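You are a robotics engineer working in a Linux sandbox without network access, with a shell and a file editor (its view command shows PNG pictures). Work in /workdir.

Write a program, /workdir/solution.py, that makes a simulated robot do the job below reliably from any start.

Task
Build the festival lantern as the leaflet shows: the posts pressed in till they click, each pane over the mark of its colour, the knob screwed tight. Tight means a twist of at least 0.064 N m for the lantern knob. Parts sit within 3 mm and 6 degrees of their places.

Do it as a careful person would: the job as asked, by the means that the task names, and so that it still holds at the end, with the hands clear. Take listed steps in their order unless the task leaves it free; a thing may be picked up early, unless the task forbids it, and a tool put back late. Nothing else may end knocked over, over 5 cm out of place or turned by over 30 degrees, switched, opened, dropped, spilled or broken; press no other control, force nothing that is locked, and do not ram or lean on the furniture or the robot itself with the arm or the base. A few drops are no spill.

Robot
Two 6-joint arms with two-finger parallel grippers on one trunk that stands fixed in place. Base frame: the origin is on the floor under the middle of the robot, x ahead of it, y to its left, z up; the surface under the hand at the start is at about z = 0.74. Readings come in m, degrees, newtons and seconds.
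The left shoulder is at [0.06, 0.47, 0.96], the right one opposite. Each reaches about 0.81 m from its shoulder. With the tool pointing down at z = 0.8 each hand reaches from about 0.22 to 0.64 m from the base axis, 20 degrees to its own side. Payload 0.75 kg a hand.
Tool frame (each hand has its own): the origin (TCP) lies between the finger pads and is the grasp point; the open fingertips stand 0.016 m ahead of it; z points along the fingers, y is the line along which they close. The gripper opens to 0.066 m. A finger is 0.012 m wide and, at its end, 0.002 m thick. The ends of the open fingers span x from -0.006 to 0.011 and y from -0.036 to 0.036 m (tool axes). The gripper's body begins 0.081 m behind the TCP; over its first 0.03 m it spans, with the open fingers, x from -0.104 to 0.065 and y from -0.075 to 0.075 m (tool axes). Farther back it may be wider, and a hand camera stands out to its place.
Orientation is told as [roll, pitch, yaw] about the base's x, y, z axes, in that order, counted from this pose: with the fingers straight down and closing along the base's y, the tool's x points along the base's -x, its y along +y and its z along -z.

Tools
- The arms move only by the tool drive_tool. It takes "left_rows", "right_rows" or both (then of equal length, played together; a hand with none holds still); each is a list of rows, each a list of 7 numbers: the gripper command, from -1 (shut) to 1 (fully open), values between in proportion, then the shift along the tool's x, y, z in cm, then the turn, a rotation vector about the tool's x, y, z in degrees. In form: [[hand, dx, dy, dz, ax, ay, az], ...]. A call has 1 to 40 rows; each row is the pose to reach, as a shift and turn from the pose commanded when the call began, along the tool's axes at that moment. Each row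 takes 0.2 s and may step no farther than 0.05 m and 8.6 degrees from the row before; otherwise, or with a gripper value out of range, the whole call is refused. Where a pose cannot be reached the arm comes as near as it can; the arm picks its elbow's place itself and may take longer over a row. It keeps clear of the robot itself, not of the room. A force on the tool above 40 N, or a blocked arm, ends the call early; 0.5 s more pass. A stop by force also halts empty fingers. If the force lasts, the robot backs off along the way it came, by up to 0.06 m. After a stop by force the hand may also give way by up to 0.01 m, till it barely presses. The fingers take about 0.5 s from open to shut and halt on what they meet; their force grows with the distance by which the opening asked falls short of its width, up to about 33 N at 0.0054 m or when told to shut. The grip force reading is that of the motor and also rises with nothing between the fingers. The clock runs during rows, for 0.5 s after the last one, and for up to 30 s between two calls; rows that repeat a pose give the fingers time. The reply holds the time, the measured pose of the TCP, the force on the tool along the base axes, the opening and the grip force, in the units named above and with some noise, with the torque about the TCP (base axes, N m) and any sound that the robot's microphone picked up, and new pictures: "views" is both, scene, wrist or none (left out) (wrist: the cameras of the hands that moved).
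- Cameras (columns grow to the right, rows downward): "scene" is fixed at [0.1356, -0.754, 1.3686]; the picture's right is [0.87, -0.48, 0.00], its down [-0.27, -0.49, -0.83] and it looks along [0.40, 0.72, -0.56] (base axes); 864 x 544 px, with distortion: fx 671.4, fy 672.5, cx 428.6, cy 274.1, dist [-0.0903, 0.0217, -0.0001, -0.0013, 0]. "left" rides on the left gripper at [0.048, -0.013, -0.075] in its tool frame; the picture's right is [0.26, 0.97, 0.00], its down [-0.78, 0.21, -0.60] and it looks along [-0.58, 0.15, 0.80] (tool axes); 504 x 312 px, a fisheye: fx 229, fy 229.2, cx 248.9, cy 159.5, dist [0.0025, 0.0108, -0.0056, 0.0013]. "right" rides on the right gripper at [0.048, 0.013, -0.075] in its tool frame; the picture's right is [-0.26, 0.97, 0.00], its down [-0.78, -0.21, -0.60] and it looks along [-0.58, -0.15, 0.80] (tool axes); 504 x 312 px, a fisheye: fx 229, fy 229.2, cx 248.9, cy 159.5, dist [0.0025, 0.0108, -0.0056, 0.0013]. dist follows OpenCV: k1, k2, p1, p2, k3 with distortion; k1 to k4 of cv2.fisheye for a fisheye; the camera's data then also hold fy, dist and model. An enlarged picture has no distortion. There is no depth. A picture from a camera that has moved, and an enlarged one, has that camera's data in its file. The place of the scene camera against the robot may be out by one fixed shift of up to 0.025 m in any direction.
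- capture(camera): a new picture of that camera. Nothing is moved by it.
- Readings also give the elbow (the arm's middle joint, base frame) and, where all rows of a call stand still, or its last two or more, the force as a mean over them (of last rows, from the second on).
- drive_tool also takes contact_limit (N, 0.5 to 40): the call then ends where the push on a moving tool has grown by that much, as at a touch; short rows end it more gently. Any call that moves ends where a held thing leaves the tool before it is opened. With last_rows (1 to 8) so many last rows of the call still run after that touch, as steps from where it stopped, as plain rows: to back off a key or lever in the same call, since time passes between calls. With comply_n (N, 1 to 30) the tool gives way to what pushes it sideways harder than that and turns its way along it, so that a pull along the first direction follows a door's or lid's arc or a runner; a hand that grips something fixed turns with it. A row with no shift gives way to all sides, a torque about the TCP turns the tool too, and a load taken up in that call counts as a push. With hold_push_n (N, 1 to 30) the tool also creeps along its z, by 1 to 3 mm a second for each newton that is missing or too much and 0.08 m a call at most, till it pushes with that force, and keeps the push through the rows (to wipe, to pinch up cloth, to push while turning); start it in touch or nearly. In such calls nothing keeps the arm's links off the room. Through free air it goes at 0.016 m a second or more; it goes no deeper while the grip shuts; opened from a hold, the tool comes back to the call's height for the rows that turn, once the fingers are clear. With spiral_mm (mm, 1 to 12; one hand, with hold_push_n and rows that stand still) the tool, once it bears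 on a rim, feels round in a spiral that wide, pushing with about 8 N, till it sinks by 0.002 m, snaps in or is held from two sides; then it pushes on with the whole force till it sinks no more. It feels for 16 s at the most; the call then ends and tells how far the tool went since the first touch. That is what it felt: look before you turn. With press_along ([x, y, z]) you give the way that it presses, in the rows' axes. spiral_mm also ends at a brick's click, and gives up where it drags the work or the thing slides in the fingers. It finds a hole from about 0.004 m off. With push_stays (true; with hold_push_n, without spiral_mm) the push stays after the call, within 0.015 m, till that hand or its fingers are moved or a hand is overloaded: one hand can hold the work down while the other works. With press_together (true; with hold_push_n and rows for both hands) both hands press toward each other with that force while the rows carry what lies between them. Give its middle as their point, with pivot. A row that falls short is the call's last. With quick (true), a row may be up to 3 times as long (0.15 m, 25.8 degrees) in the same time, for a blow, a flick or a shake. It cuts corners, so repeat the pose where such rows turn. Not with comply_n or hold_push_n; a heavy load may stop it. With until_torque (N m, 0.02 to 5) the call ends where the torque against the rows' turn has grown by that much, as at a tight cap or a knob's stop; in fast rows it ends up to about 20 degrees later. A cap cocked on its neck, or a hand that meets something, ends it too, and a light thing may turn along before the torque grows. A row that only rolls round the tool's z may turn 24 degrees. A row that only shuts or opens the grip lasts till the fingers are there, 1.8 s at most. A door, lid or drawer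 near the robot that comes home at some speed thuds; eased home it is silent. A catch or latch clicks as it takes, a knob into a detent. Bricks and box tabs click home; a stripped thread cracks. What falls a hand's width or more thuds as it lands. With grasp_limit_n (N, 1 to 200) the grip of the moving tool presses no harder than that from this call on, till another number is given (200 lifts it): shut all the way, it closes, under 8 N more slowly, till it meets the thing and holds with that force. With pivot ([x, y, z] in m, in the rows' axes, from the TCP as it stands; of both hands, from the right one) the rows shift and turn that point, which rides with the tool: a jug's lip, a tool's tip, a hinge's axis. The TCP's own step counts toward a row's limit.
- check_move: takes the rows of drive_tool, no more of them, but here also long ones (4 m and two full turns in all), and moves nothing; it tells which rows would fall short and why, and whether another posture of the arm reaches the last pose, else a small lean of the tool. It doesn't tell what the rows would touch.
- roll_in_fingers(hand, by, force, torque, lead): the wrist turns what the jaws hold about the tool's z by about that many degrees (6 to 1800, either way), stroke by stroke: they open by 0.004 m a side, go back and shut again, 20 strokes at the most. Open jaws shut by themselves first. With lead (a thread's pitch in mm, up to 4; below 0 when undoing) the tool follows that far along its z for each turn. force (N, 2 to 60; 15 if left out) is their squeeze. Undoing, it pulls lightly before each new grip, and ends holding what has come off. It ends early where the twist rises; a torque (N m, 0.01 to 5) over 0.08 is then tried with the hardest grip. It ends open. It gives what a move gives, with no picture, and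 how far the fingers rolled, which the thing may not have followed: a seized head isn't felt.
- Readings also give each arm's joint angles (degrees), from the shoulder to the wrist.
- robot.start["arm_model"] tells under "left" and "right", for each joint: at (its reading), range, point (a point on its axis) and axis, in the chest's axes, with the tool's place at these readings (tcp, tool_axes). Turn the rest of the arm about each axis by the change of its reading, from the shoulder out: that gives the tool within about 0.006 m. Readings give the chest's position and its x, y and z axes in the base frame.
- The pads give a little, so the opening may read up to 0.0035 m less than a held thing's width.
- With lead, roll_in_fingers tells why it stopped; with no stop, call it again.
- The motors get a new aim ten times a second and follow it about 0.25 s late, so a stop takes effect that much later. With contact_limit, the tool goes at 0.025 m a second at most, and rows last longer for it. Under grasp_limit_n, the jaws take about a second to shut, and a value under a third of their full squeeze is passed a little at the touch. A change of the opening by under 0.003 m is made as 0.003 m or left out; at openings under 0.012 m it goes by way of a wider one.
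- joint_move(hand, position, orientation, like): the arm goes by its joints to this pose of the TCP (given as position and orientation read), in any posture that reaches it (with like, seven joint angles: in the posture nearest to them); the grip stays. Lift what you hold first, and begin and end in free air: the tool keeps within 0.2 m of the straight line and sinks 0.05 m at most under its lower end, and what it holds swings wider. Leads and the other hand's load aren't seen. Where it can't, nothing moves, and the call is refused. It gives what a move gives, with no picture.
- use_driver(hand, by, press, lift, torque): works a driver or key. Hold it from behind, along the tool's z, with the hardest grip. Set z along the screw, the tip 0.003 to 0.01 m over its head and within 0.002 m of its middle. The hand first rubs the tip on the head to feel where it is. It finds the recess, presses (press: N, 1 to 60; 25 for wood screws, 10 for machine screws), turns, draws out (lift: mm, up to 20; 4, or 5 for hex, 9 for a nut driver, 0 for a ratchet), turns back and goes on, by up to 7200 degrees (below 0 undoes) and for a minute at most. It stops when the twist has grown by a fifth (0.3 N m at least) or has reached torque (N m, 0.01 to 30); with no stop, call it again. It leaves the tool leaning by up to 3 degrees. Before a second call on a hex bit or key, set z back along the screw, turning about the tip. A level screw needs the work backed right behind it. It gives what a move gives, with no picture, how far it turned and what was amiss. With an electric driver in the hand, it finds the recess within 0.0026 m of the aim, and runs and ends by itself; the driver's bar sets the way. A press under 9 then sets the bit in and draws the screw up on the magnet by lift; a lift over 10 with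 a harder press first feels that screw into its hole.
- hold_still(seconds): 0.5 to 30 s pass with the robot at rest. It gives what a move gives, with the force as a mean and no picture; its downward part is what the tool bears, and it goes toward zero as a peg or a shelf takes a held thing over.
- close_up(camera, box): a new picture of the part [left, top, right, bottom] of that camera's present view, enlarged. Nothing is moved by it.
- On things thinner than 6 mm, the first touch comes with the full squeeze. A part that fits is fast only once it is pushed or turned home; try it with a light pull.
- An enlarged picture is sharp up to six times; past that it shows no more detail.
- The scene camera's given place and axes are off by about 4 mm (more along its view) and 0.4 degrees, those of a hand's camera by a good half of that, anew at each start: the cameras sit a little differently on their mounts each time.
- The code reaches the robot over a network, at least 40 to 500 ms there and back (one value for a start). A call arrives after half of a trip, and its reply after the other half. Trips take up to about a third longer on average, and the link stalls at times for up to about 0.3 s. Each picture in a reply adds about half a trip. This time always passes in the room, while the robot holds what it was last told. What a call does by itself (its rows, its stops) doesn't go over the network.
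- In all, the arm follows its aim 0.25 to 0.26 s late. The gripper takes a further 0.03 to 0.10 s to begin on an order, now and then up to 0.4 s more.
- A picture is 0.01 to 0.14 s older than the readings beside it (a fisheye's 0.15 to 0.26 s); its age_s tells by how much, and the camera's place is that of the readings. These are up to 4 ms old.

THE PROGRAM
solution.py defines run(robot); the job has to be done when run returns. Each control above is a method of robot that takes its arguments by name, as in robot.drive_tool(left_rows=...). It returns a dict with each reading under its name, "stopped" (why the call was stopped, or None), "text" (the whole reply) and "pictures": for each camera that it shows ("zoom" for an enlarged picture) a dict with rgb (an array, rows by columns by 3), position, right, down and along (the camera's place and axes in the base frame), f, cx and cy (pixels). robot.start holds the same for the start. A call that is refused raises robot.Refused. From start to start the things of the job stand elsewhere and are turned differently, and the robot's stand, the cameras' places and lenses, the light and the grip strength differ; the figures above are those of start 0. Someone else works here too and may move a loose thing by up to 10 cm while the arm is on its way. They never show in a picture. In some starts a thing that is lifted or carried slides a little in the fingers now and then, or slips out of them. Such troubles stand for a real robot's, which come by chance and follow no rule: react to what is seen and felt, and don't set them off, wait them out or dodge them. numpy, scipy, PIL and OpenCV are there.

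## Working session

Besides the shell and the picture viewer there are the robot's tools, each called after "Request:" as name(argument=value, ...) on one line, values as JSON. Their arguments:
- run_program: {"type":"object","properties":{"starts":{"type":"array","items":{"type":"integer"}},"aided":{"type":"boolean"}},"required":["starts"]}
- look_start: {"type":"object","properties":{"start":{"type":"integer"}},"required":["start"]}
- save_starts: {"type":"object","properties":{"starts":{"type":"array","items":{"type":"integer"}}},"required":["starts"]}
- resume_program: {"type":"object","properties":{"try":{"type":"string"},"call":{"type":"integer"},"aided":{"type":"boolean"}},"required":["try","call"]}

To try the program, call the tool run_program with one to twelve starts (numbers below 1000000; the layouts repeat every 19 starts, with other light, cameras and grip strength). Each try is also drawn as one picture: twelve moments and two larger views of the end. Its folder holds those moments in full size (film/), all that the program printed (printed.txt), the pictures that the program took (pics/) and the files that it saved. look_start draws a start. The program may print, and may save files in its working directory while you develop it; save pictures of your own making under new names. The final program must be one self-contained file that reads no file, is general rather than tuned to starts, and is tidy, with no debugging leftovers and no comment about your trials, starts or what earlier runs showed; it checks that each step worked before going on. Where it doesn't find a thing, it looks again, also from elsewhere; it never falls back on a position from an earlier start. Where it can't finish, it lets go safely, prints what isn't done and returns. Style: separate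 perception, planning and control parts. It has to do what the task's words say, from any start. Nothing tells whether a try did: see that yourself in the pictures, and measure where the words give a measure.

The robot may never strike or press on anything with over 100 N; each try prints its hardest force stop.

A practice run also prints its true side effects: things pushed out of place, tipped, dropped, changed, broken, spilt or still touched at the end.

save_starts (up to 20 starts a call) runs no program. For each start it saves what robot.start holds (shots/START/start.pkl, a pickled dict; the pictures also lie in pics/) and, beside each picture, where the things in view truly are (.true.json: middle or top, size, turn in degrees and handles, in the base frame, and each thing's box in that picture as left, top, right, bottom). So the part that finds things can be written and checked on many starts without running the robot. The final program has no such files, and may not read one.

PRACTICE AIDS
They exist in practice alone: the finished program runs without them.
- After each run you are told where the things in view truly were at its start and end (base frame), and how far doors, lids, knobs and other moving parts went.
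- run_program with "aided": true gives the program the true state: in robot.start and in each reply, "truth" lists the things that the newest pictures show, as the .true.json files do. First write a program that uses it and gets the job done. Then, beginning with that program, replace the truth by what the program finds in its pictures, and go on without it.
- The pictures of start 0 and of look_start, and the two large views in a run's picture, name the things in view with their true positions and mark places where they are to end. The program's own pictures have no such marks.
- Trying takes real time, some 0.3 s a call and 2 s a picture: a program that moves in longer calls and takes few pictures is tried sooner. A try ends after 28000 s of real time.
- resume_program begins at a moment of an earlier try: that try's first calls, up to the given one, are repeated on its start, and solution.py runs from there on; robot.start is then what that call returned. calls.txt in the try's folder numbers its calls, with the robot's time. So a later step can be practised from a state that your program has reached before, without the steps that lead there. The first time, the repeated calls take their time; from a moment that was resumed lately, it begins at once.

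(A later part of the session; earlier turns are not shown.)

```bash
cd /workdir && cat dev/src/h_job.py
```

```text
# ======================================================================================
# The job
# ======================================================================================

MOST_SETBACKS = 5              # in one step
HOVER = 5 * MM
KNOB_TORQUE = 0.11
MOST_TURN = 100 * DEG          # by which the lantern is turned in one haul
PRESS_FORCES = (13, 18, 23, 27, 31)
SLIDES = np.array([-15, -12, -9, -6, -3, 3, 6]) * MM           # how a part may have slid in the fingers
# Where a seat is tried, one time after the other: away from the shoulder and to the side.
MISSES = np.array([(0, 0, 0), (-0.7, 0, 0), (1.3, 0, 0), (-2, 0, 0), (0, 1.5, 0), (0, -1.5, 0)]) * MM


class Job:
    """The steps of the leaflet."""

    def __init__(self, robot):
        self.robot, self.world = robot, World()
        self.arms = {side: Arm(robot, side) for side in ("left", "right")}
        self.look = Lookout(self.arms, self.world)
        self.base, self.tray, self.rack, self.candle, self.ring, self.dome, self.knob = (
            self.world.add(kind, NOWHERE) for kind in ("base", "tray", "rack", "candle", "ring", "dome", "knob"))
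        self.posts = [self.world.add("post", upright((RACK_PITCH * k, 0, 0.019), 30 * DEG), self.rack) for k in range(6)]
        self.panes = [self.world.add("pane", upright((RACK_PITCH * k, 0.12, TRAY_FLOOR), 90 * DEG), self.rack) for k in range(6)]
        self.steps = [("looking over the table", "survey"), ("drawing the base near", "fetch_base"), ("the candle", "set_candle"),
                      *[("a post", "set_post"), ("pressing a post in", "press_post")] * 6,
                      *[("a pane", "set_pane")] * 6, ("the ring", "set_ring"), ("the dome", "set_dome"), ("the knob", "set_knob"),
                      ("screwing the knob tight", "tighten_knob"), ("clearing the hands", "clear_hands")]
        self.side, self.place = "right", None          # the arm at work, and where the lantern is to stand
        self.first_bay, self.front = None, None        # the bay that is filled first, and the one that is to face left
        self.part, self.seat = None, None              # the part that is being put in, and where
        self.last_post, self.clicks = None, 0          # the last post, and the clicks that were heard before it

    # ---- getting ready

    def survey(self):
        for arm in self.arms.values():
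            arm.anchor()
        right = self.look.call("right")
        self.look.find_base(right, self.base)
        self.look.calibrate(right, self.base)
        left = self.look.call("left")
        self.look.calibrate(left, self.base)
        self.look.find_rack(left, self.rack)
        self.look.read_colours(left, self.rack)
        self.look.search(self.look.call("right"), [self.tray, self.ring, self.dome, self.candle, self.knob])
        self.world.floor = TABLE

    def fetch_base(self):
        """Slides the base to where both arms reach it, with an orange mark toward the left arm."""
        left, right = self.arms["left"].chain, self.arms["right"].chain
        if self.place is None:
            self.place = choose_work_place(*self.look.free_table(self.base), self.base.position - UP * BASE_HEIGHT, left, right)
        self.front = self.first_bay = min((k for k in range(6) if MARK_COLOURS[k] == "orange"), key=lambda k: abs(self.turn_to_face(k)))
        self.arrange_lantern(7 * MM, 10 * DEG)
        self.look.placing += 1
        for arm in self.arms.values():
            if self.look.count_sightings(arm) < 4:
                self.look.calibrate(self.look.call(arm.side), self.base)

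    def turn_to_face(self, bay):
        """The turn of the lantern that brings a bay round to the left arm."""
        return wrap(bearing(self.arms["left"].chain.shoulder - self.place) - yaw_of(self.base.pose) - bearing(bay_pose(bay)[:3, 3]))

    def arrange_lantern(self, most_shift, most_turn):
        """Sees to it that the lantern stands in its place, with its front toward the left arm."""
        for _ in range(6):
            move = (self.place - self.base.position) * [1, 1, 0]
            angle = self.turn_to_face(self.front) if most_turn < np.pi else 0.0
            if norm(move) < most_shift and abs(angle) < most_turn:
                return
            angles = [angle] + [-angle] * int(abs(angle) > 160 * DEG)
            self.haul(move, np.clip(angles, -MOST_TURN, MOST_TURN))

    def haul(self, move, angles):
        """Slides the lantern over the table and turns it by one of the angles, or as much of the way as an arm can."""
        grips, handling = lantern_grips(self.world.on(self.base))
        clearance = Clearance(self.world, handling.opening, ignore=self.world.family(self.base))
        for share in (1, 0.6, 0.3):
            options = [(*choose_haul(arm.chain, clearance, grips, haul_poses(self.base.pose, move * share, angle * share)),
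                        arm.side, angle) for arm in self.arms.values() if not self.world.on(arm) for angle in angles]
            cost, grip, side, angle = min(options, key=lambda option: option[0])
            if grip is not None:
                break
        else:
            raise Trouble("no hand can move the lantern")
        arm = self.call(side)
        self.grasp(arm, self.base, grip, handling.opening, 0.04)
        if arm.grips(handling.width):
            arm.drag([pose @ grip for pose in haul_poses(self.base.pose, move * share, angle * share)[1:]])
            moved = arm.pose @ inv(grip)
            self.base.put(upright((*moved[:2, 3], self.base.position[2]), yaw_of(moved)))
        self.release(arm, handling.opening, 0.04)
        self.find_hauled_lantern(arm, shift(*apply(grip, PAD) * [1, 1, 0]), np.sign(angle))

    def find_hauled_lantern(self, arm, pivot, sense):
        """Measures the lantern after a haul, in which it may have lagged about the place where it was held."""
        picture, hauled = self.look.close_up(arm, self.base, 16), self.base.pose
        for lag in (2, 9, 16):
            self.base.put(hauled @ pivot @ upright((0, 0, 0), -sense * lag * DEG) @ inv(pivot))
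            if self.look.measure(arm, self.base, spread_of((2, 2, 1), (0.3, 0.3, 2), pivot), picture):
                return
        self.base.put(hauled)
        raise Upset("the lantern did not follow the hand")

    # ---- handling a part

    def call(self, side):
        self.side = side
        return self.look.call(side)

    def find_lantern(self, arm, spread=spread_of((2, 2, 0.7), (0.25, 0.25, 1.5))):
        """Measures the lantern from where the hand is. Returns the picture."""
        picture = self.look.close_up(arm, self.base)
        if not self.look.measure(arm, self.base, spread, picture):
            raise Upset("the lantern is not where it was")
        return picture

    def grasp(self, arm, thing, grip, opening, rise, dig=0.0):
        """Comes down over a thing, looking at it on the way, and shuts the fingers."""
        arm.set_opening(opening)
        self.look.go(arm, arm.chain.joints(shift(z=rise) @ thing.pose @ grip))
        shifts = (2.5, 2.5, 2.5 if thing.holder is None and thing is not self.base else 1.2)
        picture = self.look.close_up(arm, thing)
        if not self.look.measure(arm, thing, loose_spread(thing.kind, shifts, tilt=0.3 if thing is self.base else 1.5), picture):
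            raise Upset(f"the {thing.kind} is not where it was")
        if thing.colour and thing.holder is self.rack:
            if pane_colour(picture, thing.pose, self.world.scenery([thing])) not in (None, thing.colour):
                raise Upset("the pane has another colour")
        target = thing.pose @ grip
        arm.slide(shift(z=rise - 8 * MM) @ target)
        arm.slide(shift(z=8 * MM) @ target, 8 * MM)
        arm.settle(PAD, apply(target, PAD), 1 * MM, 4)
        arm.sink(PAD, apply(target, PAD) - UP * dig)
        arm.move_fingers(0)

    def release(self, arm, opening, rise):
        arm.relax()
        arm.move_fingers(opening)
        arm.rise(rise)

    def take(self, arm, thing, seat):
        handling = thing.handling
        grip = choose_grip(arm.chain, self.world, thing, self.base.pose @ seat)
        if grip is None:
            raise Upset(f"the fingers cannot get at the {thing.kind}")
        self.grasp(arm, thing, grip, handling.opening, rise_over(thing, grip), handling.dig)
        if not arm.grips(handling.width):
            thing.failed_grips.append(arm.pose[:3, 1])
            self.release(arm, handling.opening, rise_over(thing, grip))
            raise Upset(f"the fingers missed the {thing.kind}")
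        inside = norm((thing.position - self.base.position)[:2]) < 0.08
        thing.home = thing.pose
        thing.put(thing.pose, arm)
        thing.local[1, 3] -= apply(thing.local, apply(grip, PAD))[1]
        arm.slide(shift(z=handling.lift) @ arm.pose, free=False)
        if inside:
            self.look.withdraw(arm)

    def measure_held(self, arm, thing):
        """Finds out how a part lies in the fingers."""
        if not arm.grips(thing.handling.width):
            raise Upset(f"the {thing.kind} has left the fingers")
        if thing.fallen and thing.kind == "post" and arm.opening < 17.6 * MM:
            thing.local = thing.local @ upright((0, 0, 0), wrap(bearing(thing.local[1, :3]), 60 * DEG))
        pad = inv(thing.local) @ shift(*PAD)
        picture = self.look.close_up(arm, thing, 14)
        for shifts, turns in (((1.5, 0.7, 2), (1, 2, 2)), ((4, 1, 6), (2, 6, 4))):
            if self.look.measure(arm, thing, spread_of(shifts, turns, pad), picture, SLIDES):
                return
        raise Upset(f"the {thing.kind} is not in the fingers")

    def line_up(self, arm, thing, seat):
        """Brings a held part right over its seat. Returns the seat, turned as the part is."""
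        handling = thing.handling
        clearance = Clearance(self.world, handling.opening, ignore=[thing])
        self.measure_held(arm, thing)
        pose = choose_seat(arm.chain, clearance, handling, self.base.pose @ seat, thing.local)[1]
        if pose is None:
            raise Trouble(f"the seat of the {thing.kind} is out of reach")
        seat = inv(self.base.pose) @ pose

        def tool(height):
            return shift(z=handling.depth + height) @ self.base.pose @ seat @ inv(thing.local)

        self.look.go(arm, arm.chain.joints(tool(handling.watch)))
        picture = self.find_lantern(arm)
        if thing is self.knob:
            self.look.measure(arm, self.dome, spread_of((1.2, 1.2, 0.2), (0.2, 0.2, 0.05)), picture)
            seat[:2, 3] = self.dome.local[:2, 3]
        self.measure_held(arm, thing)
        arm.slide(tool(handling.watch - 4 * MM))
        arm.slide(tool(HOVER + 5 * MM * (thing.kind == "pane")), 3 * MM)
        return seat

    def enter(self, arm, thing, seat):
        """Leads a part's foot into the mouth of its seat. Tells whether it went in."""
        handling = thing.handling
        tip = apply(thing.local, handling.foot)
        mouth = apply(self.base.pose @ seat, handling.foot) + UP * handling.depth
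        arm.settle(tip, mouth - UP * (0.3 if thing.kind == "post" else 1) * MM)
        for depth in (5, 8) if thing.kind == "post" else (3,):
            arm.sink(tip, mouth - UP * depth * MM)
            if thing.kind != "post" or self.height(thing, seat) < handling.depth - 2 * MM:
                return True
        return False

    def height(self, thing, seat):
        foot = thing.handling.foot
        return apply(thing.pose, foot)[2] - apply(self.base.pose @ seat, foot)[2]

    def lower(self, arm, thing, seat):
        """Lowers a part all the way into its seat. Tells whether it got there."""
        handling = thing.handling
        tip, target = apply(thing.local, handling.foot), self.base.pose @ seat @ inv(thing.local)
        if not self.enter(arm, thing, seat):
            return False
        if thing.kind == "pane":
            arm.dip(shift(z=handling.depth - 15 * MM) @ target, tip, free=False)
            if self.height(thing, seat) > handling.depth - 7 * MM:
                return False
            # Fingers on the pane's edges have to stop above the posts.
            stop = POST_TOP + 12 * MM - apply(inv(thing.local), FINGERTIP)[2] if thing.fallen else 3 * MM
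            arm.slide(shift(z=stop) @ target, 4 * MM, free=False)
            return self.height(thing, seat) < stop + 9 * MM and self.in_grooves(arm, thing, seat)
        arm.dip(shift(z=-1 * MM) @ target, tip, free=False)
        if thing.kind == "post" and self.height(thing, seat) > 8 * MM:
            return False
        arm.press(tip, 10 if thing.kind == "post" else 3)
        return self.height(thing, seat) < 3 * MM

    def in_grooves(self, arm, pane, seat):
        """Tells whether a pane that is still held stands between the middles of its two posts."""
        if not self.look.measure(arm, self.base, spread_of((3, 3, 1), (0.3, 0.3, 2))):
            return False
        corners = apply(inv(self.base.pose @ seat) @ pane.pose, [(-0.025, 0, 0.1), (0.025, 0, 0.1)])
        return np.abs(corners[:, 1]).max() < 4 * MM

    def sits_right(self, arm, thing, seat, picture=None):
        """Tells whether a part is seen in its seat. If it is, it counts as part of the lantern from now on."""
        before = thing.pose, thing.holder
        thing.put(self.base.pose @ seat, self.base)
        seen = self.look.measure(arm, thing, loose_spread(thing.kind, (1, 1, 2), 1.5, 1), picture)
        miss = gap(self.base.pose @ seat, thing.pose)
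        right = seen and norm(miss[:2]) < 3 * MM and abs(miss[2]) < 4 * MM and norm(miss[3:5]) < 4 * DEG
        thing.put(*((self.base.pose @ seat, self.base) if right else before))
        return right

    def check_seated(self, arm, thing, seat):
        if not self.sits_right(arm, thing, seat, self.find_lantern(arm)):
            raise Upset(f"the {thing.kind} does not sit right")

    def put_in(self, arm, thing):
        """Puts a held part in its seat and lets go of it."""
        handling = thing.handling
        for miss in MISSES:
            self.seat = seat = self.line_up(arm, thing, self.seat)
            aside = turn(UP * (bearing(self.base.position - arm.chain.shoulder) - yaw_of(self.base.pose))) @ miss
            if self.lower(arm, thing, shift(*aside) @ seat):
                break
            arm.rise(handling.depth + handling.watch - self.height(thing, seat), free=False)
        else:
            raise Trouble(f"the {thing.kind} does not go in")
        rise = rise_over(thing, inv(thing.local)) + 0.01
        thing.put(self.base.pose @ seat, self.base)
        thing.fallen = False
        self.release(arm, handling.opening, rise)
        self.check_seated(arm, thing, seat)

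    def mount(self, side, thing, seat):
        """Takes a part and puts it in its seat, which is given in the base's frame. Goes on where a setback left it."""
        if thing is not self.part:
            self.part, self.seat = thing, seat
        if thing.holder is not self.base:
            shoulder = self.arms[side].chain.shoulder
            farther = norm(self.base.position - shoulder) > norm(self.place + UP * BASE_HEIGHT - shoulder) + 0.015
            self.arrange_lantern(12 * MM if farther else np.inf, 25 * DEG if thing.kind == "pane" else np.inf)
            arm = self.call(side)
            if thing.holder is not arm:
                self.take(arm, thing, self.seat)
            self.put_in(arm, thing)
        self.part = None

    # ---- the parts

    def set_candle(self):
        self.mount("right", self.candle, shift(z=-RECESS))

    def set_post(self):
        """Puts the next post in the empty socket that is farthest from the left arm."""
        if self.part is None:
            self.last_post, self.clicks = self.world.on(self.rack, "post")[0], self.count_clicks()
        taken = [post.local[:3, 3] for post in self.world.on(self.base, "post") if post is not self.last_post]
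        empty = [seat for seat in map(socket_pose, range(6)) if all(norm(seat[:3, 3] - place) > 0.02 for place in taken)]
        shoulder = self.arms["left"].chain.shoulder
        self.mount("left", self.last_post, max(empty, key=lambda seat: norm((self.base.pose @ seat)[:3, 3] - shoulder)))

    def count_clicks(self):
        return sum(arm.clicks for arm in self.arms.values())

    def press_post(self):
        """Presses the last post till it clicks, with the fingertips round its pin and on its shoulder."""
        post, opening = self.last_post, 13 * MM
        seat, clearance = post.local, Clearance(self.world, opening, ignore=[post])
        for _ in range(3):
            if self.count_clicks() > self.clicks:
                return
            options = [(*choose_touch(arm.chain, clearance, post, PIN_GRIPS), arm.side) for arm in self.arms.values()]
            _, grip, side = min(options, key=lambda option: option[0] + (option[2] != self.side))
            if grip is None:
                raise Trouble("the post is out of reach")
            arm = self.call(side)
            self.grasp(arm, post, grip, opening, rise_over(post, grip))
            if arm.grips(8 * MM):
                self.press_home(arm, post, seat)
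            self.release(arm, 30 * MM, rise_over(post, grip) + 0.01)
            self.check_seated(arm, post, seat)
        if self.count_clicks() == self.clicks:
            raise Trouble("the post does not click")

    def press_home(self, arm, post, seat):
        """Presses ever harder till the post clicks. Its peg has play, so the wrist turns back any twist on the way."""
        start = arm.eased_aim()
        for force in PRESS_FORCES:
            twisted = wrap(yaw_of(post.local) - yaw_of(seat))
            if abs(twisted) > 1.2 * DEG:
                start[ROLL] += twisted * arm.roll_sense
            arm.bear_down(FINGERTIP, force, start)
            if self.count_clicks() > self.clicks:
                break
            if not self.look.measure(arm, post, loose_spread("post", 1.5, 2.5)):
                post.local = seat
        arm.relax()

    def set_pane(self):
        """Fills the three bays that face the left arm; then the lantern is turned half round for the other three."""
        count = sum(pane is not self.part for pane in self.world.on(self.base, "pane"))
        front = self.first_bay + 3 * (count // 3)
        bay = (front + (0, 1, -1)[count % 3]) % 6
        if count == 3 and self.part is None:
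            self.front = front
            self.arrange_lantern(12 * MM, 12 * DEG)
        self.mount("left", self.part or next(pane for pane in self.world.on(self.rack, "pane") if pane.colour == MARK_COLOURS[bay]),
                   bay_pose(bay))

    def set_ring(self):
        self.mount("right", self.ring, shift(z=POST_BODY))

    def set_dome(self):
        self.mount("right", self.dome, shift(z=POST_BODY + RING_HEIGHT - SPIGOT))

    def set_knob(self):
        self.mount("right", self.knob, self.dome.local @ shift(z=THREAD_TOP))

    def knob_gap(self, arm):
        """Measures how far the knob still stands over the dome's neck."""
        self.find_lantern(arm)
        picture = arm.close_up(apply(self.knob.pose, KNOB.corners), 25)
        if not self.look.measure(arm, self.knob, spread_of((1, 1, 1.5), (0.3, 0.3, 0.05)), picture):
            raise Upset("the knob is not on the dome")
        return self.knob.local[2, 3] - self.dome.local[2, 3] - NECK_TOP

    def tighten_knob(self):
        """Screws the knob on stroke by stroke. Bearing down keeps the dome from turning with it."""
        arm, handling = self.call("right"), HANDLING["knob"]
        postures = (arm.chain.joints(self.knob.pose @ grip) for grip in handling.grips)
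        q = min((q for q in postures if q is not None), key=lambda q: q[ROLL], default=None)
        if q is None:
            raise Trouble("the knob is out of reach")
        grip = inv(self.knob.pose) @ arm.chain.pose(q)
        self.grasp(arm, self.knob, grip, handling.opening, rise_over(self.knob, grip))
        stops, force, least = 0, 9.0, np.inf
        for _ in range(16):
            if not arm.grips(handling.width):
                raise Upset("the fingers missed the knob")
            stops = stops + 1 if arm.screw(force, KNOB_TORQUE, (4 if stops else 15) * DEG) else 0
            arm.move_fingers(handling.opening)
            arm.roll(-ROLL_END, 22 * DEG)
            space = self.knob_gap(arm)
            if stops > 1 and space < 2.8 * MM:
                return self.release(arm, handling.opening, rise_over(self.knob, grip))
            if not stops and space > least - 0.2 * MM:
                force = min(force + 1.5, 14)
            least = min(least, space)
            middle = (self.knob.pose @ grip)[:3, 3]
            arm.settle(np.zeros(3), middle, 1.2 * MM, 3)
            if abs(arm.pose[2, 3] - middle[2]) > 1.5 * MM:
                arm.sink(np.zeros(3), middle)
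            arm.move_fingers(0)
        raise Trouble("the knob does not come tight")

    def clear_hands(self):
        for arm in self.arms.values():
            self.look.park(arm)

    # ---- setbacks

    def take_stock(self):
        """Lifts the hand that was at work, and finds the lantern and the part again."""
        arm, part = self.arms[self.side], self.part
        last = None if part is None else part.pose
        held = part is not None and part.holder in self.arms.values() and part.holder.grips(part.handling.width)
        if part is not None and not held:
            part.put(NOWHERE)
        if not self.world.on(arm) and arm.grip < -0.99:
            arm.move_fingers(min(arm.opening + 0.02, FULL_OPENING))
        self.look.withdraw(arm, 0.03)
        if self.place is None:
            return
        self.look.view(arm, self.base.position, 0.3, 0, 10)
        if not self.look.measure(arm, self.base, spread_of((3, 3, 1), (0.3, 0.3, 3))):
            self.look.search(arm, [self.base], [self.base.position])
        if part is not None and not held:
            self.find_part(arm, part, last)

    def find_part(self, arm, part, last):
        """Looks for the part in its seat, where it came from and all over the table."""
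        if part.home is not None and self.sits_right(arm, part, self.seat):
            return
        part.fallen = False
        if part.kind not in LOOSE_KINDS:
            arm = self.call("left")
            self.look.find_rack(arm, self.rack, [apply(self.rack.pose, RACK_MIDDLE)])
            part.put(self.rack.pose @ part.slot, self.rack)
            if self.look.measure(arm, part, loose_spread(part.kind, 1.5)):
                return
            part.put(NOWHERE)
        home = last if part.home is None else part.home
        self.look.search_lost(arm, part, [(home[:3, 3] + last[:3, 3]) / 2, home[:3, 3], last[:3, 3]])

    def work(self):
        """Takes the steps in their order. After a setback it takes stock and tries the step again."""
        setbacks = 0
        while self.steps:
            try:
                if setbacks:
                    self.take_stock()
                getattr(self, self.steps[0][1])()
            except Upset:
                setbacks += 1
                if setbacks > MOST_SETBACKS:
                    raise
            else:
                self.steps.pop(0)
                setbacks = 0

    def set_down(self, arm, thing):
        """Lowers a held part to where it came from or, failing that, onto what is under it."""
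        target = thing.home @ inv(thing.local)
        try:
            self.look.withdraw(arm)
            self.look.go(arm, arm.chain.joints(shift(z=thing.handling.lift) @ target))
        except Upset:
            clearance = self.look.clearance(arm)
            target = next(pose for pose in (shift(z=-drop * MM) @ arm.pose for drop in itertools.count(0, 2))
                          if clearance(pose) < 2 * MM)
        arm.slide(target, 3 * MM, free=False)

    def give_up(self):
        """Sets down what is held, opens the hands and takes them out of the way."""
        for arm in sorted(self.arms.values(), key=lambda arm: arm.side != self.side):
            for thing in self.world.on(arm):
                with contextlib.suppress(Trouble, self.robot.Refused):
                    self.set_down(arm, thing)
                thing.put(thing.pose)
            with contextlib.suppress(Trouble, self.robot.Refused):
                arm.move_fingers(min(arm.opening + 0.02, FULL_OPENING))
                self.look.withdraw(arm, 0.03)
                self.look.park(arm)


def run(robot):
    job = Job(robot)
    try:
        job.work()
    except Exception as trouble:
        print(f"Stopped at {job.steps[0][0]}: {trouble}.")
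        print("Not done:", ", ".join(name for name, _ in job.steps))
        job.give_up()
    else:
        print("The lantern is built and its knob is tight.")
```

```bash
cd /workdir && cat dev/src/e_world.py
```

```text
NOWHERE = shift(5, 0, 0)


class Thing:
    """A shape at a pose. It rides with its holder: another thing, an arm or nothing."""

    def __init__(self, kind, pose, holder=None):
        self.kind, self.shape, self.local, self.holder = kind, SHAPES[kind], pose, holder
        self.colour, self.fallen = None, False
        self.slot, self.home = pose, None      # its first place on its holder, and where it was last picked up
        self.failed_grips = []                 # the lines along which the fingers have closed on it in vain

    @property
    def pose(self):
        return self.local if self.holder is None else self.holder.pose @ self.local

    @property
    def position(self):
        return self.pose[:3, 3]

    @property
    def middle(self):
        return apply(self.pose, self.shape.middle)

    @property
    def handling(self):
        return (FALLEN_HANDLING if self.fallen else HANDLING)[self.kind]

    def put(self, pose, holder=None):
        self.holder, self.local = holder, pose if holder is None else inv(holder.pose) @ pose


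class World:
    """All things whose places are known."""

    def __init__(self):
        self.things = [Thing("robot", np.eye(4))]
        self.floor = TABLE + 0.145       # the hands stay above all that may stand there, till it has been seen

    def add(self, kind, pose, holder=None):
        self.things.append(Thing(kind, pose, holder))
        return self.things[-1]

    def on(self, holder, kind=None):
        return [thing for thing in self.things if thing.holder is holder and kind in (None, thing.kind)]

    def on_tray(self, pose, height):
        """A pose on the table or, if it lies in the tray, that pose raised to a height over the tray's floor."""
        tray = self.on(None, "tray")[0].pose
        place = apply(inv(tray), pose[:3, 3])[:2]
        if np.any(np.abs(place) > TRAY_INSIDE):
            return pose
        return frame(pose[:3, :3], (*pose[:2, 3], apply(tray, (*place, TRAY_FLOOR + height))[2]))

    def family(self, thing):
        return [thing, *self.on(thing)]

    def landmarks(self, thing):
        """The parts on a thing that help to place it. The bare marks tell more than the first few posts."""
        parts = [part for part in self.on(thing) if part.kind not in ROUND_KINDS]
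        return parts if thing.kind == "rack" or len(parts) >= 6 else []

    def group(self, thing):
        return Group([(thing.shape, np.eye(4))] + [(part.shape, part.local) for part in self.landmarks(thing)])

    def scenery(self, without=()):
        return [(thing.shape, thing.pose) for thing in self.things if thing not in without]


class Clearance:
    """Tells how far a hand and its load stay from the table and from the things not ignored."""

    def __init__(self, world, openings, load=None, ignore=()):
        """The fingers may move between the openings. load is a shape with its pose in the tool's frame."""
        self.cloud = np.vstack([apply(pose, shape.cloud) for shape, pose in world.scenery(ignore)])
        parts = [(Solid(np.vstack([solid.corners + (0, side * opening / 2, 0) for opening in np.ravel(openings)])), np.eye(4))
                 for finger, side in zip(FINGERS, (1, -1)) for solid in finger.solids]
        parts += [(solid, np.eye(4)) for solid in HAND.solids]
        if load:
            parts.append((load[0].hull, load[1]))
        self.planes = [solid.planes @ inv(pose) for solid, pose in parts]
        corners = [apply(pose, solid.corners) for solid, pose in parts]
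        self.bounds = [(c.min(0) - 0.03, c.max(0) + 0.03) for c in corners]
        self.corners, self.floor = np.vstack(corners), world.floor

    def __call__(self, tool):
        corners = apply(tool, self.corners)
        room = min(corners[:, 2].min() - self.floor, 0.03)
        near = self.cloud[self.cloud[:, 2] > corners[:, 2].min() - 0.03]
        local = apply(inv(tool), near[norm(near - tool[:3, 3], axis=1) < 0.3])
        for planes, (low, high) in zip(self.planes, self.bounds):
            points = local[np.all((local > low) & (local < high), axis=1)]
            if len(points):
                room = min(room, (points @ planes[:, :3].T + planes[:, 3]).max(1).min())
        return room


ROUTE_MARGIN = 0.018


def plan_route(chain, clearance, q, goal):
    """Joint angles along a way between two postures that keeps clear of everything, or None."""
    ends = [chain.pose(q), chain.pose(goal)]
    rooms = [clearance(end) for end in ends]

    def free_leg(a, b):
        path = chain.swing(a, b)
        for before, after in zip([a] + path, path):
            for pose in (chain.pose((before + after) / 2), chain.pose(after)):
                need = min(room - 2 * MM + 0.25 * norm(pose[:3, 3] - end[:3, 3]) for end, room in zip(ends, rooms))
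                if clearance(pose) < min(need, ROUTE_MARGIN):
                    return None
        return path

    def through(vias):
        stops, path = [q, *vias, goal], []
        for a, b in zip(stops, stops[1:]):
            leg = None if b is None else free_leg(a, b)
            if leg is None:
                return None
            path += leg + leg[-1:]
        return path

    def raised(seed, z):
        pose = chain.pose(seed)
        pose[2, 3] = max(pose[2, 3], z)
        inward = unit((chain.shoulder - pose[:3, 3]) * [1, 1, 0])
        options = (chain.joints(frame(position=inward * back) @ pose, seed) for back in np.arange(0, 0.13, 0.01))
        return next((option for option in options if option is not None), None)

    def proposals():
        yield []
        for z in np.arange(min(end[2, 3] for end in ends) + 0.03, 1.13, 0.025):
            yield [raised(end, z) for end, pose in zip((q, goal), ends) if pose[2, 3] < z]
        random = np.random.default_rng(0)
        for _ in range(150):
            seeds = [q + (goal - q) * share for share in np.sort(random.random(random.integers(1, 3)))]
            yield [chain.joints(frame(position=random.normal((0, 0, 0.05), 0.06)) @ chain.pose(seed), seed)
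                   for seed in seeds]

    return next((path for path in map(through, proposals()) if path), None)


def view_posture(chain, target, distance, roll=0.0, tilt=0.0, lean=0.0, off=22 * DEG):
    """Joint angles at which the camera sees a point from a distance, so far off the tool's axis, or None."""
    rotation = tool_rotation(bearing(target - chain.shoulder) + roll, tilt, lean)
    sight = chain.mount[:3, 3] * [1, 0, 1] + distance * np.array([-np.sin(off), 0, np.cos(off)])
    return chain.joints(frame(rotation, target - rotation @ sight))




def free_view(chain, clearance, target, distance, *angles):
    """Like view_posture, but from farther off where the hand would otherwise come near to something."""
    for more in np.arange(0, 0.2, 0.025):
        q = view_posture(chain, target, distance + more, *angles)
        if q is not None and clearance(chain.pose(q)) > 0.025:
            return q
    return None


def grips_at(point, yaws, tilts, spot=PAD):
    """Poses of the tool, in a thing's frame, with a spot of the tool at a point. Takes millimetres and degrees."""
    return [frame(tool_rotation(yaw * DEG, tilt * DEG), np.array(point) * MM) @ shift(*-spot)
            for tilt in tilts for yaw in yaws]


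def turned(poses, angles):
    return [upright((0, 0, 0), angle * DEG) @ pose for angle in angles for pose in poses]


class Handling:
    """How one kind of part is taken and put in. Lengths are given in millimetres.

    width is what the fingers close on and opening how far they open for it; angles are the turns that
    leave the part as it was; foot is its lowest point and depth how far that goes into the seat;
    lift frees it from where it stood, and watch is the height from which the seat shows past it;
    dig is how far the fingertips feel on for the ground before they shut.
    """

    def __init__(self, grips, width, opening, angles=(), depth=0, lift=0, watch=0, foot=0, dig=0, spare_grips=()):
        self.grips, self.spare_grips, self.angles = grips, spare_grips, angles
        self.width, self.opening, self.depth, self.lift, self.watch = np.array([width, opening, depth, lift, watch]) * MM
        self.foot, self.dig = UP * foot * MM, dig * MM


ROUND, SIXFOLD, TWOFOLD = range(0, 360, 20), range(0, 360, 60), (0, 180)
HANDLING = {
    "candle": Handling(grips_at((0, 0, 31), ROUND, (15, 25, 35)), 38, 62, ROUND, 6, 25, 25),
    "post": Handling(grips_at((0, 0, 82), range(30, 390, 60), (0, 12, 22, 32)), 17, 38, SIXFOLD, 13, 32, 15, foot=-13),
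    "pane": Handling(turned([grip for tilt in (0, 12, -12, 24, -24) for grip in grips_at((tilt / 3, 0, 92), [0], [tilt])],
                            TWOFOLD), 3, 24, TWOFOLD, 106, 30, 20),
    "ring": Handling(turned(grips_at((0, 54.8, 7), TWOFOLD, (0, 12, -12)), SIXFOLD), 29, 52, SIXFOLD, 10, 25, 20),
    "dome": Handling(grips_at((0, 0, 48), ROUND, (0, 12, 24, 34)), 23, 48, ROUND, 6, 25, 25),
    "knob": Handling(turned(grips_at((-PAD[0] / MM, 0, 9.5), [0], [0]), ROUND), 24, 44, ROUND, 5, 25, 42,
                     spare_grips=grips_at((0, 0, 15.5), ROUND, [0])),
    "base": Handling(turned(grips_at((0, 48.1, -2), TWOFOLD, (0, 15, -15)), SIXFOLD), 57, 66),
}
# A part that lies is taken aslant, so that the hand is aslant the other way when the part stands again.
ASLANT, TIP = (35, 45, 55, -35, -45, -55), np.array([3, 0, 14]) * MM
FALLEN_HANDLING = {
    "candle": Handling(grips_at((0, 0, 24), ROUND, ASLANT), 38, 62, ROUND, 6, 40, 25),
    "post": Handling([grip for z in (86, 66) for grip in grips_at((0, 0, z), range(0, 360, 30), ASLANT, TIP)],
                     18.5, 32, SIXFOLD, 13, 40, 15, foot=-13),
    "pane": Handling([grip for z in (94, 82) for tilt in ASLANT
                      for grip in grips_at((0, 0, z), (90, 270), [tilt], np.array([3 + 6 * np.sign(tilt), 0, 18]) * MM)],
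                     51, 64, TWOFOLD, 106, 40, 20, dig=5),
    "dome": Handling(grips_at((0, 0, 48), ROUND, ASLANT), 23, 44, ROUND, 6, 40, 25),
    "knob": Handling(grips_at((0, 0, 8), ROUND, ASLANT, TIP), 24, 40, ROUND, 5, 40, 42),
}
PIN_GRIPS = grips_at((0, 0, POST_BODY / MM - 1), range(30, 390, 60), (0, 12, 22), FINGERTIP)


def lantern_grips(parts):
    """The grips by which the lantern, with these parts on it, is best drawn over the table, and their handling."""
    panes, posts, candles, rings, domes = ([part.local for part in parts if part.kind == kind]
                                           for kind in ("pane", "post", "candle", "ring", "dome"))
    for kind, tops in (("dome", domes), ("ring", rings)):
        if tops:
            return [tops[0] @ grip for grip in HANDLING[kind].grips], HANDLING[kind]
    if panes:
        return [pane @ grip for pane in panes for grip in grips_at((0, 0, 92), TWOFOLD, [0])], HANDLING["pane"]
    if posts:
        return [upright(post[:3, 3], bearing(post[:3, 3])) @ grip
                for post in posts for grip in grips_at((0, 0, 99), (90, 270), [0])], HANDLING["post"]
    if candles:
        return grips_at((0, 0, 14), ROUND, (0, 15)), HANDLING["candle"]
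    return HANDLING["base"].grips, HANDLING["base"]


def rise_over(thing, grip):
    """How far above a grip the fingertips are clear of the thing."""
    return apply(thing.pose, thing.shape.corners)[:, 2].max() - apply(thing.pose @ grip, PAD)[2] + 0.02


def strain(q):
    """How awkward a posture is: near 0 for an easy one."""
    if q is None:
        return np.inf
    degrees = q / DEG
    return (max(52 - degrees[2], 0) / 14) ** 2 + (max(40 - degrees[4], 0) / 18) ** 2 + (degrees[3] / 45) ** 2 + (degrees[5] / 130) ** 2


def calibration_postures(chain, clearance, base, count):
    """Postures that show the base and differ as much as they can; the plainest one comes first."""
    pool = []
    for angles in itertools.product((0, 40, -40, 80, -80), (10, -12, 28), (0, 25, -25)):
        q = free_view(chain, clearance, base[:3, 3], 0.25, *np.array(angles) * DEG)
        eye = None if q is None else (chain.pose(q) @ chain.mount)[:3, 3]
        if strain(q) < 2.5 and ROBOT_PLATE.hides(eye, apply(base, BASE.corners), 0.01).mean() < 0.2:
            pool.append(q)
    chosen = pool[:1]
    while len(chosen) < min(count, len(pool)):
        chosen.append(max(pool, key=lambda q: min(norm((q - other) * [1, 1, 1, 1.5, 1, 0.7]) for other in chosen)))
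    return chosen[:1] + sorted(chosen[1:], key=lambda q: q[5])


def strain_over(chain, pose, rise):
    """The strain of going straight up and down between a pose and a height above it."""
    low = chain.joints(pose)
    return np.inf if low is None else max(strain(low), strain(chain.joints(shift(z=rise) @ pose, low)))


def slant(grip, scale):
    return ((np.pi - tilt_of(grip)) / scale) ** 2


def crowding(room):
    return np.inf if room < 1.5 * MM else (max(9 * MM - room, 0) / (5 * MM)) ** 2


def choose_seat(chain, clearance, handling, seat, held):
    """The easiest of the ways in which a part held like this fits its seat: the cost and the part's pose."""
    best = (np.inf, None)
    for angle in handling.angles:
        pose = seat @ upright((0, 0, 0), angle * DEG)
        cost = strain_over(chain, pose @ inv(held), handling.depth + handling.watch)
        if cost < best[0]:
            best = min(best, (cost + crowding(clearance(pose @ inv(held))), pose), key=lambda option: option[0])
    return best


def choose_grip(chain, world, thing, seat):
    """The grip by which a part is most easily taken and put in its seat, or None."""
    handling = thing.handling
    clearance = Clearance(world, (handling.width, handling.opening), ignore=[thing])

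    def first_cost(grip):
        pose = thing.pose @ grip
        shunned = sum(3 * (pose[:3, 1] @ axis) ** 8 for axis in thing.failed_grips)
        return strain_over(chain, pose, max(rise_over(thing, grip), handling.lift)) + slant(grip, 35 * DEG) + shunned

    best = (np.inf, None)
    for grips in (handling.grips, handling.spare_grips):
        for cost, grip in sorted(((first_cost(grip), grip) for grip in grips), key=lambda option: option[0]):
            if cost < best[0]:
                cost += crowding(clearance(thing.pose @ grip))
            if cost < best[0]:
                cost += choose_seat(chain, clearance, handling, seat, inv(grip))[0]
            if cost < best[0]:
                best = (cost, grip)
        if best[1] is not None:
            break
    return best[1]


def choose_touch(chain, clearance, thing, grips):
    """The easiest of these grips on a thing that stays where it is: the cost and the grip."""
    options = [(strain_over(chain, thing.pose @ grip, rise_over(thing, grip)) + slant(grip, 7 * DEG), grip)
               for grip in grips]
    return min(((cost + crowding(clearance(thing.pose @ grip)), grip) for cost, grip in options if cost < np.inf),
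               key=lambda option: option[0], default=(np.inf, None))


def haul_poses(start, move, angle):
    count = int(max(norm(move) / (6 * MM), abs(angle) / (4 * DEG))) + 2
    return [upright(start[:3, 3] + move * share, yaw_of(start) + angle * share) for share in np.linspace(0, 1, count)]


def choose_haul(chain, clearance, grips, poses):
    """The easiest grip by which the lantern can be drawn through these poses: the cost and the grip."""
    best = (np.inf, None)
    for grip in grips:
        cost, q = strain_over(chain, poses[0] @ grip, 0.04) + slant(grip, 20 * DEG), None
        worst = strain_over(chain, poses[-1] @ grip, 0.04)
        for pose in poses[::3]:
            if cost + worst < best[0]:
                q = chain.joints(pose @ grip, q)
                worst = max(worst, strain(q) + crowding(clearance(pose @ grip)))
        if cost + worst < best[0]:
            best = (cost + worst, grip)
    return best


def choose_work_place(grid, room, base, left, right):
    """A place for the lantern that both arms reach well, and to which the base can slide over bare table."""
    def away(chain):
        return norm((grid - chain.shoulder)[..., :2], axis=2)

    cost = (2 * np.maximum(away(right) - 0.525, 0) + np.maximum(away(left) - 0.55, 0) + np.maximum(0.29 - grid[..., 0], 0)
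            + 3 * np.maximum(0.094 - room, 0) + 0.02 * norm(grid - base, axis=2))
    start = np.array(np.unravel_index(norm(grid - base, axis=2).argmin(), cost.shape))
    least = min(room[tuple(start)], 0.084)
    for cell in zip(*np.unravel_index(np.argsort(cost, axis=None), cost.shape)):
        if room[tuple(np.linspace(start, cell, 30).round().astype(int).T)].min() >= least:
            return grid[cell]
```

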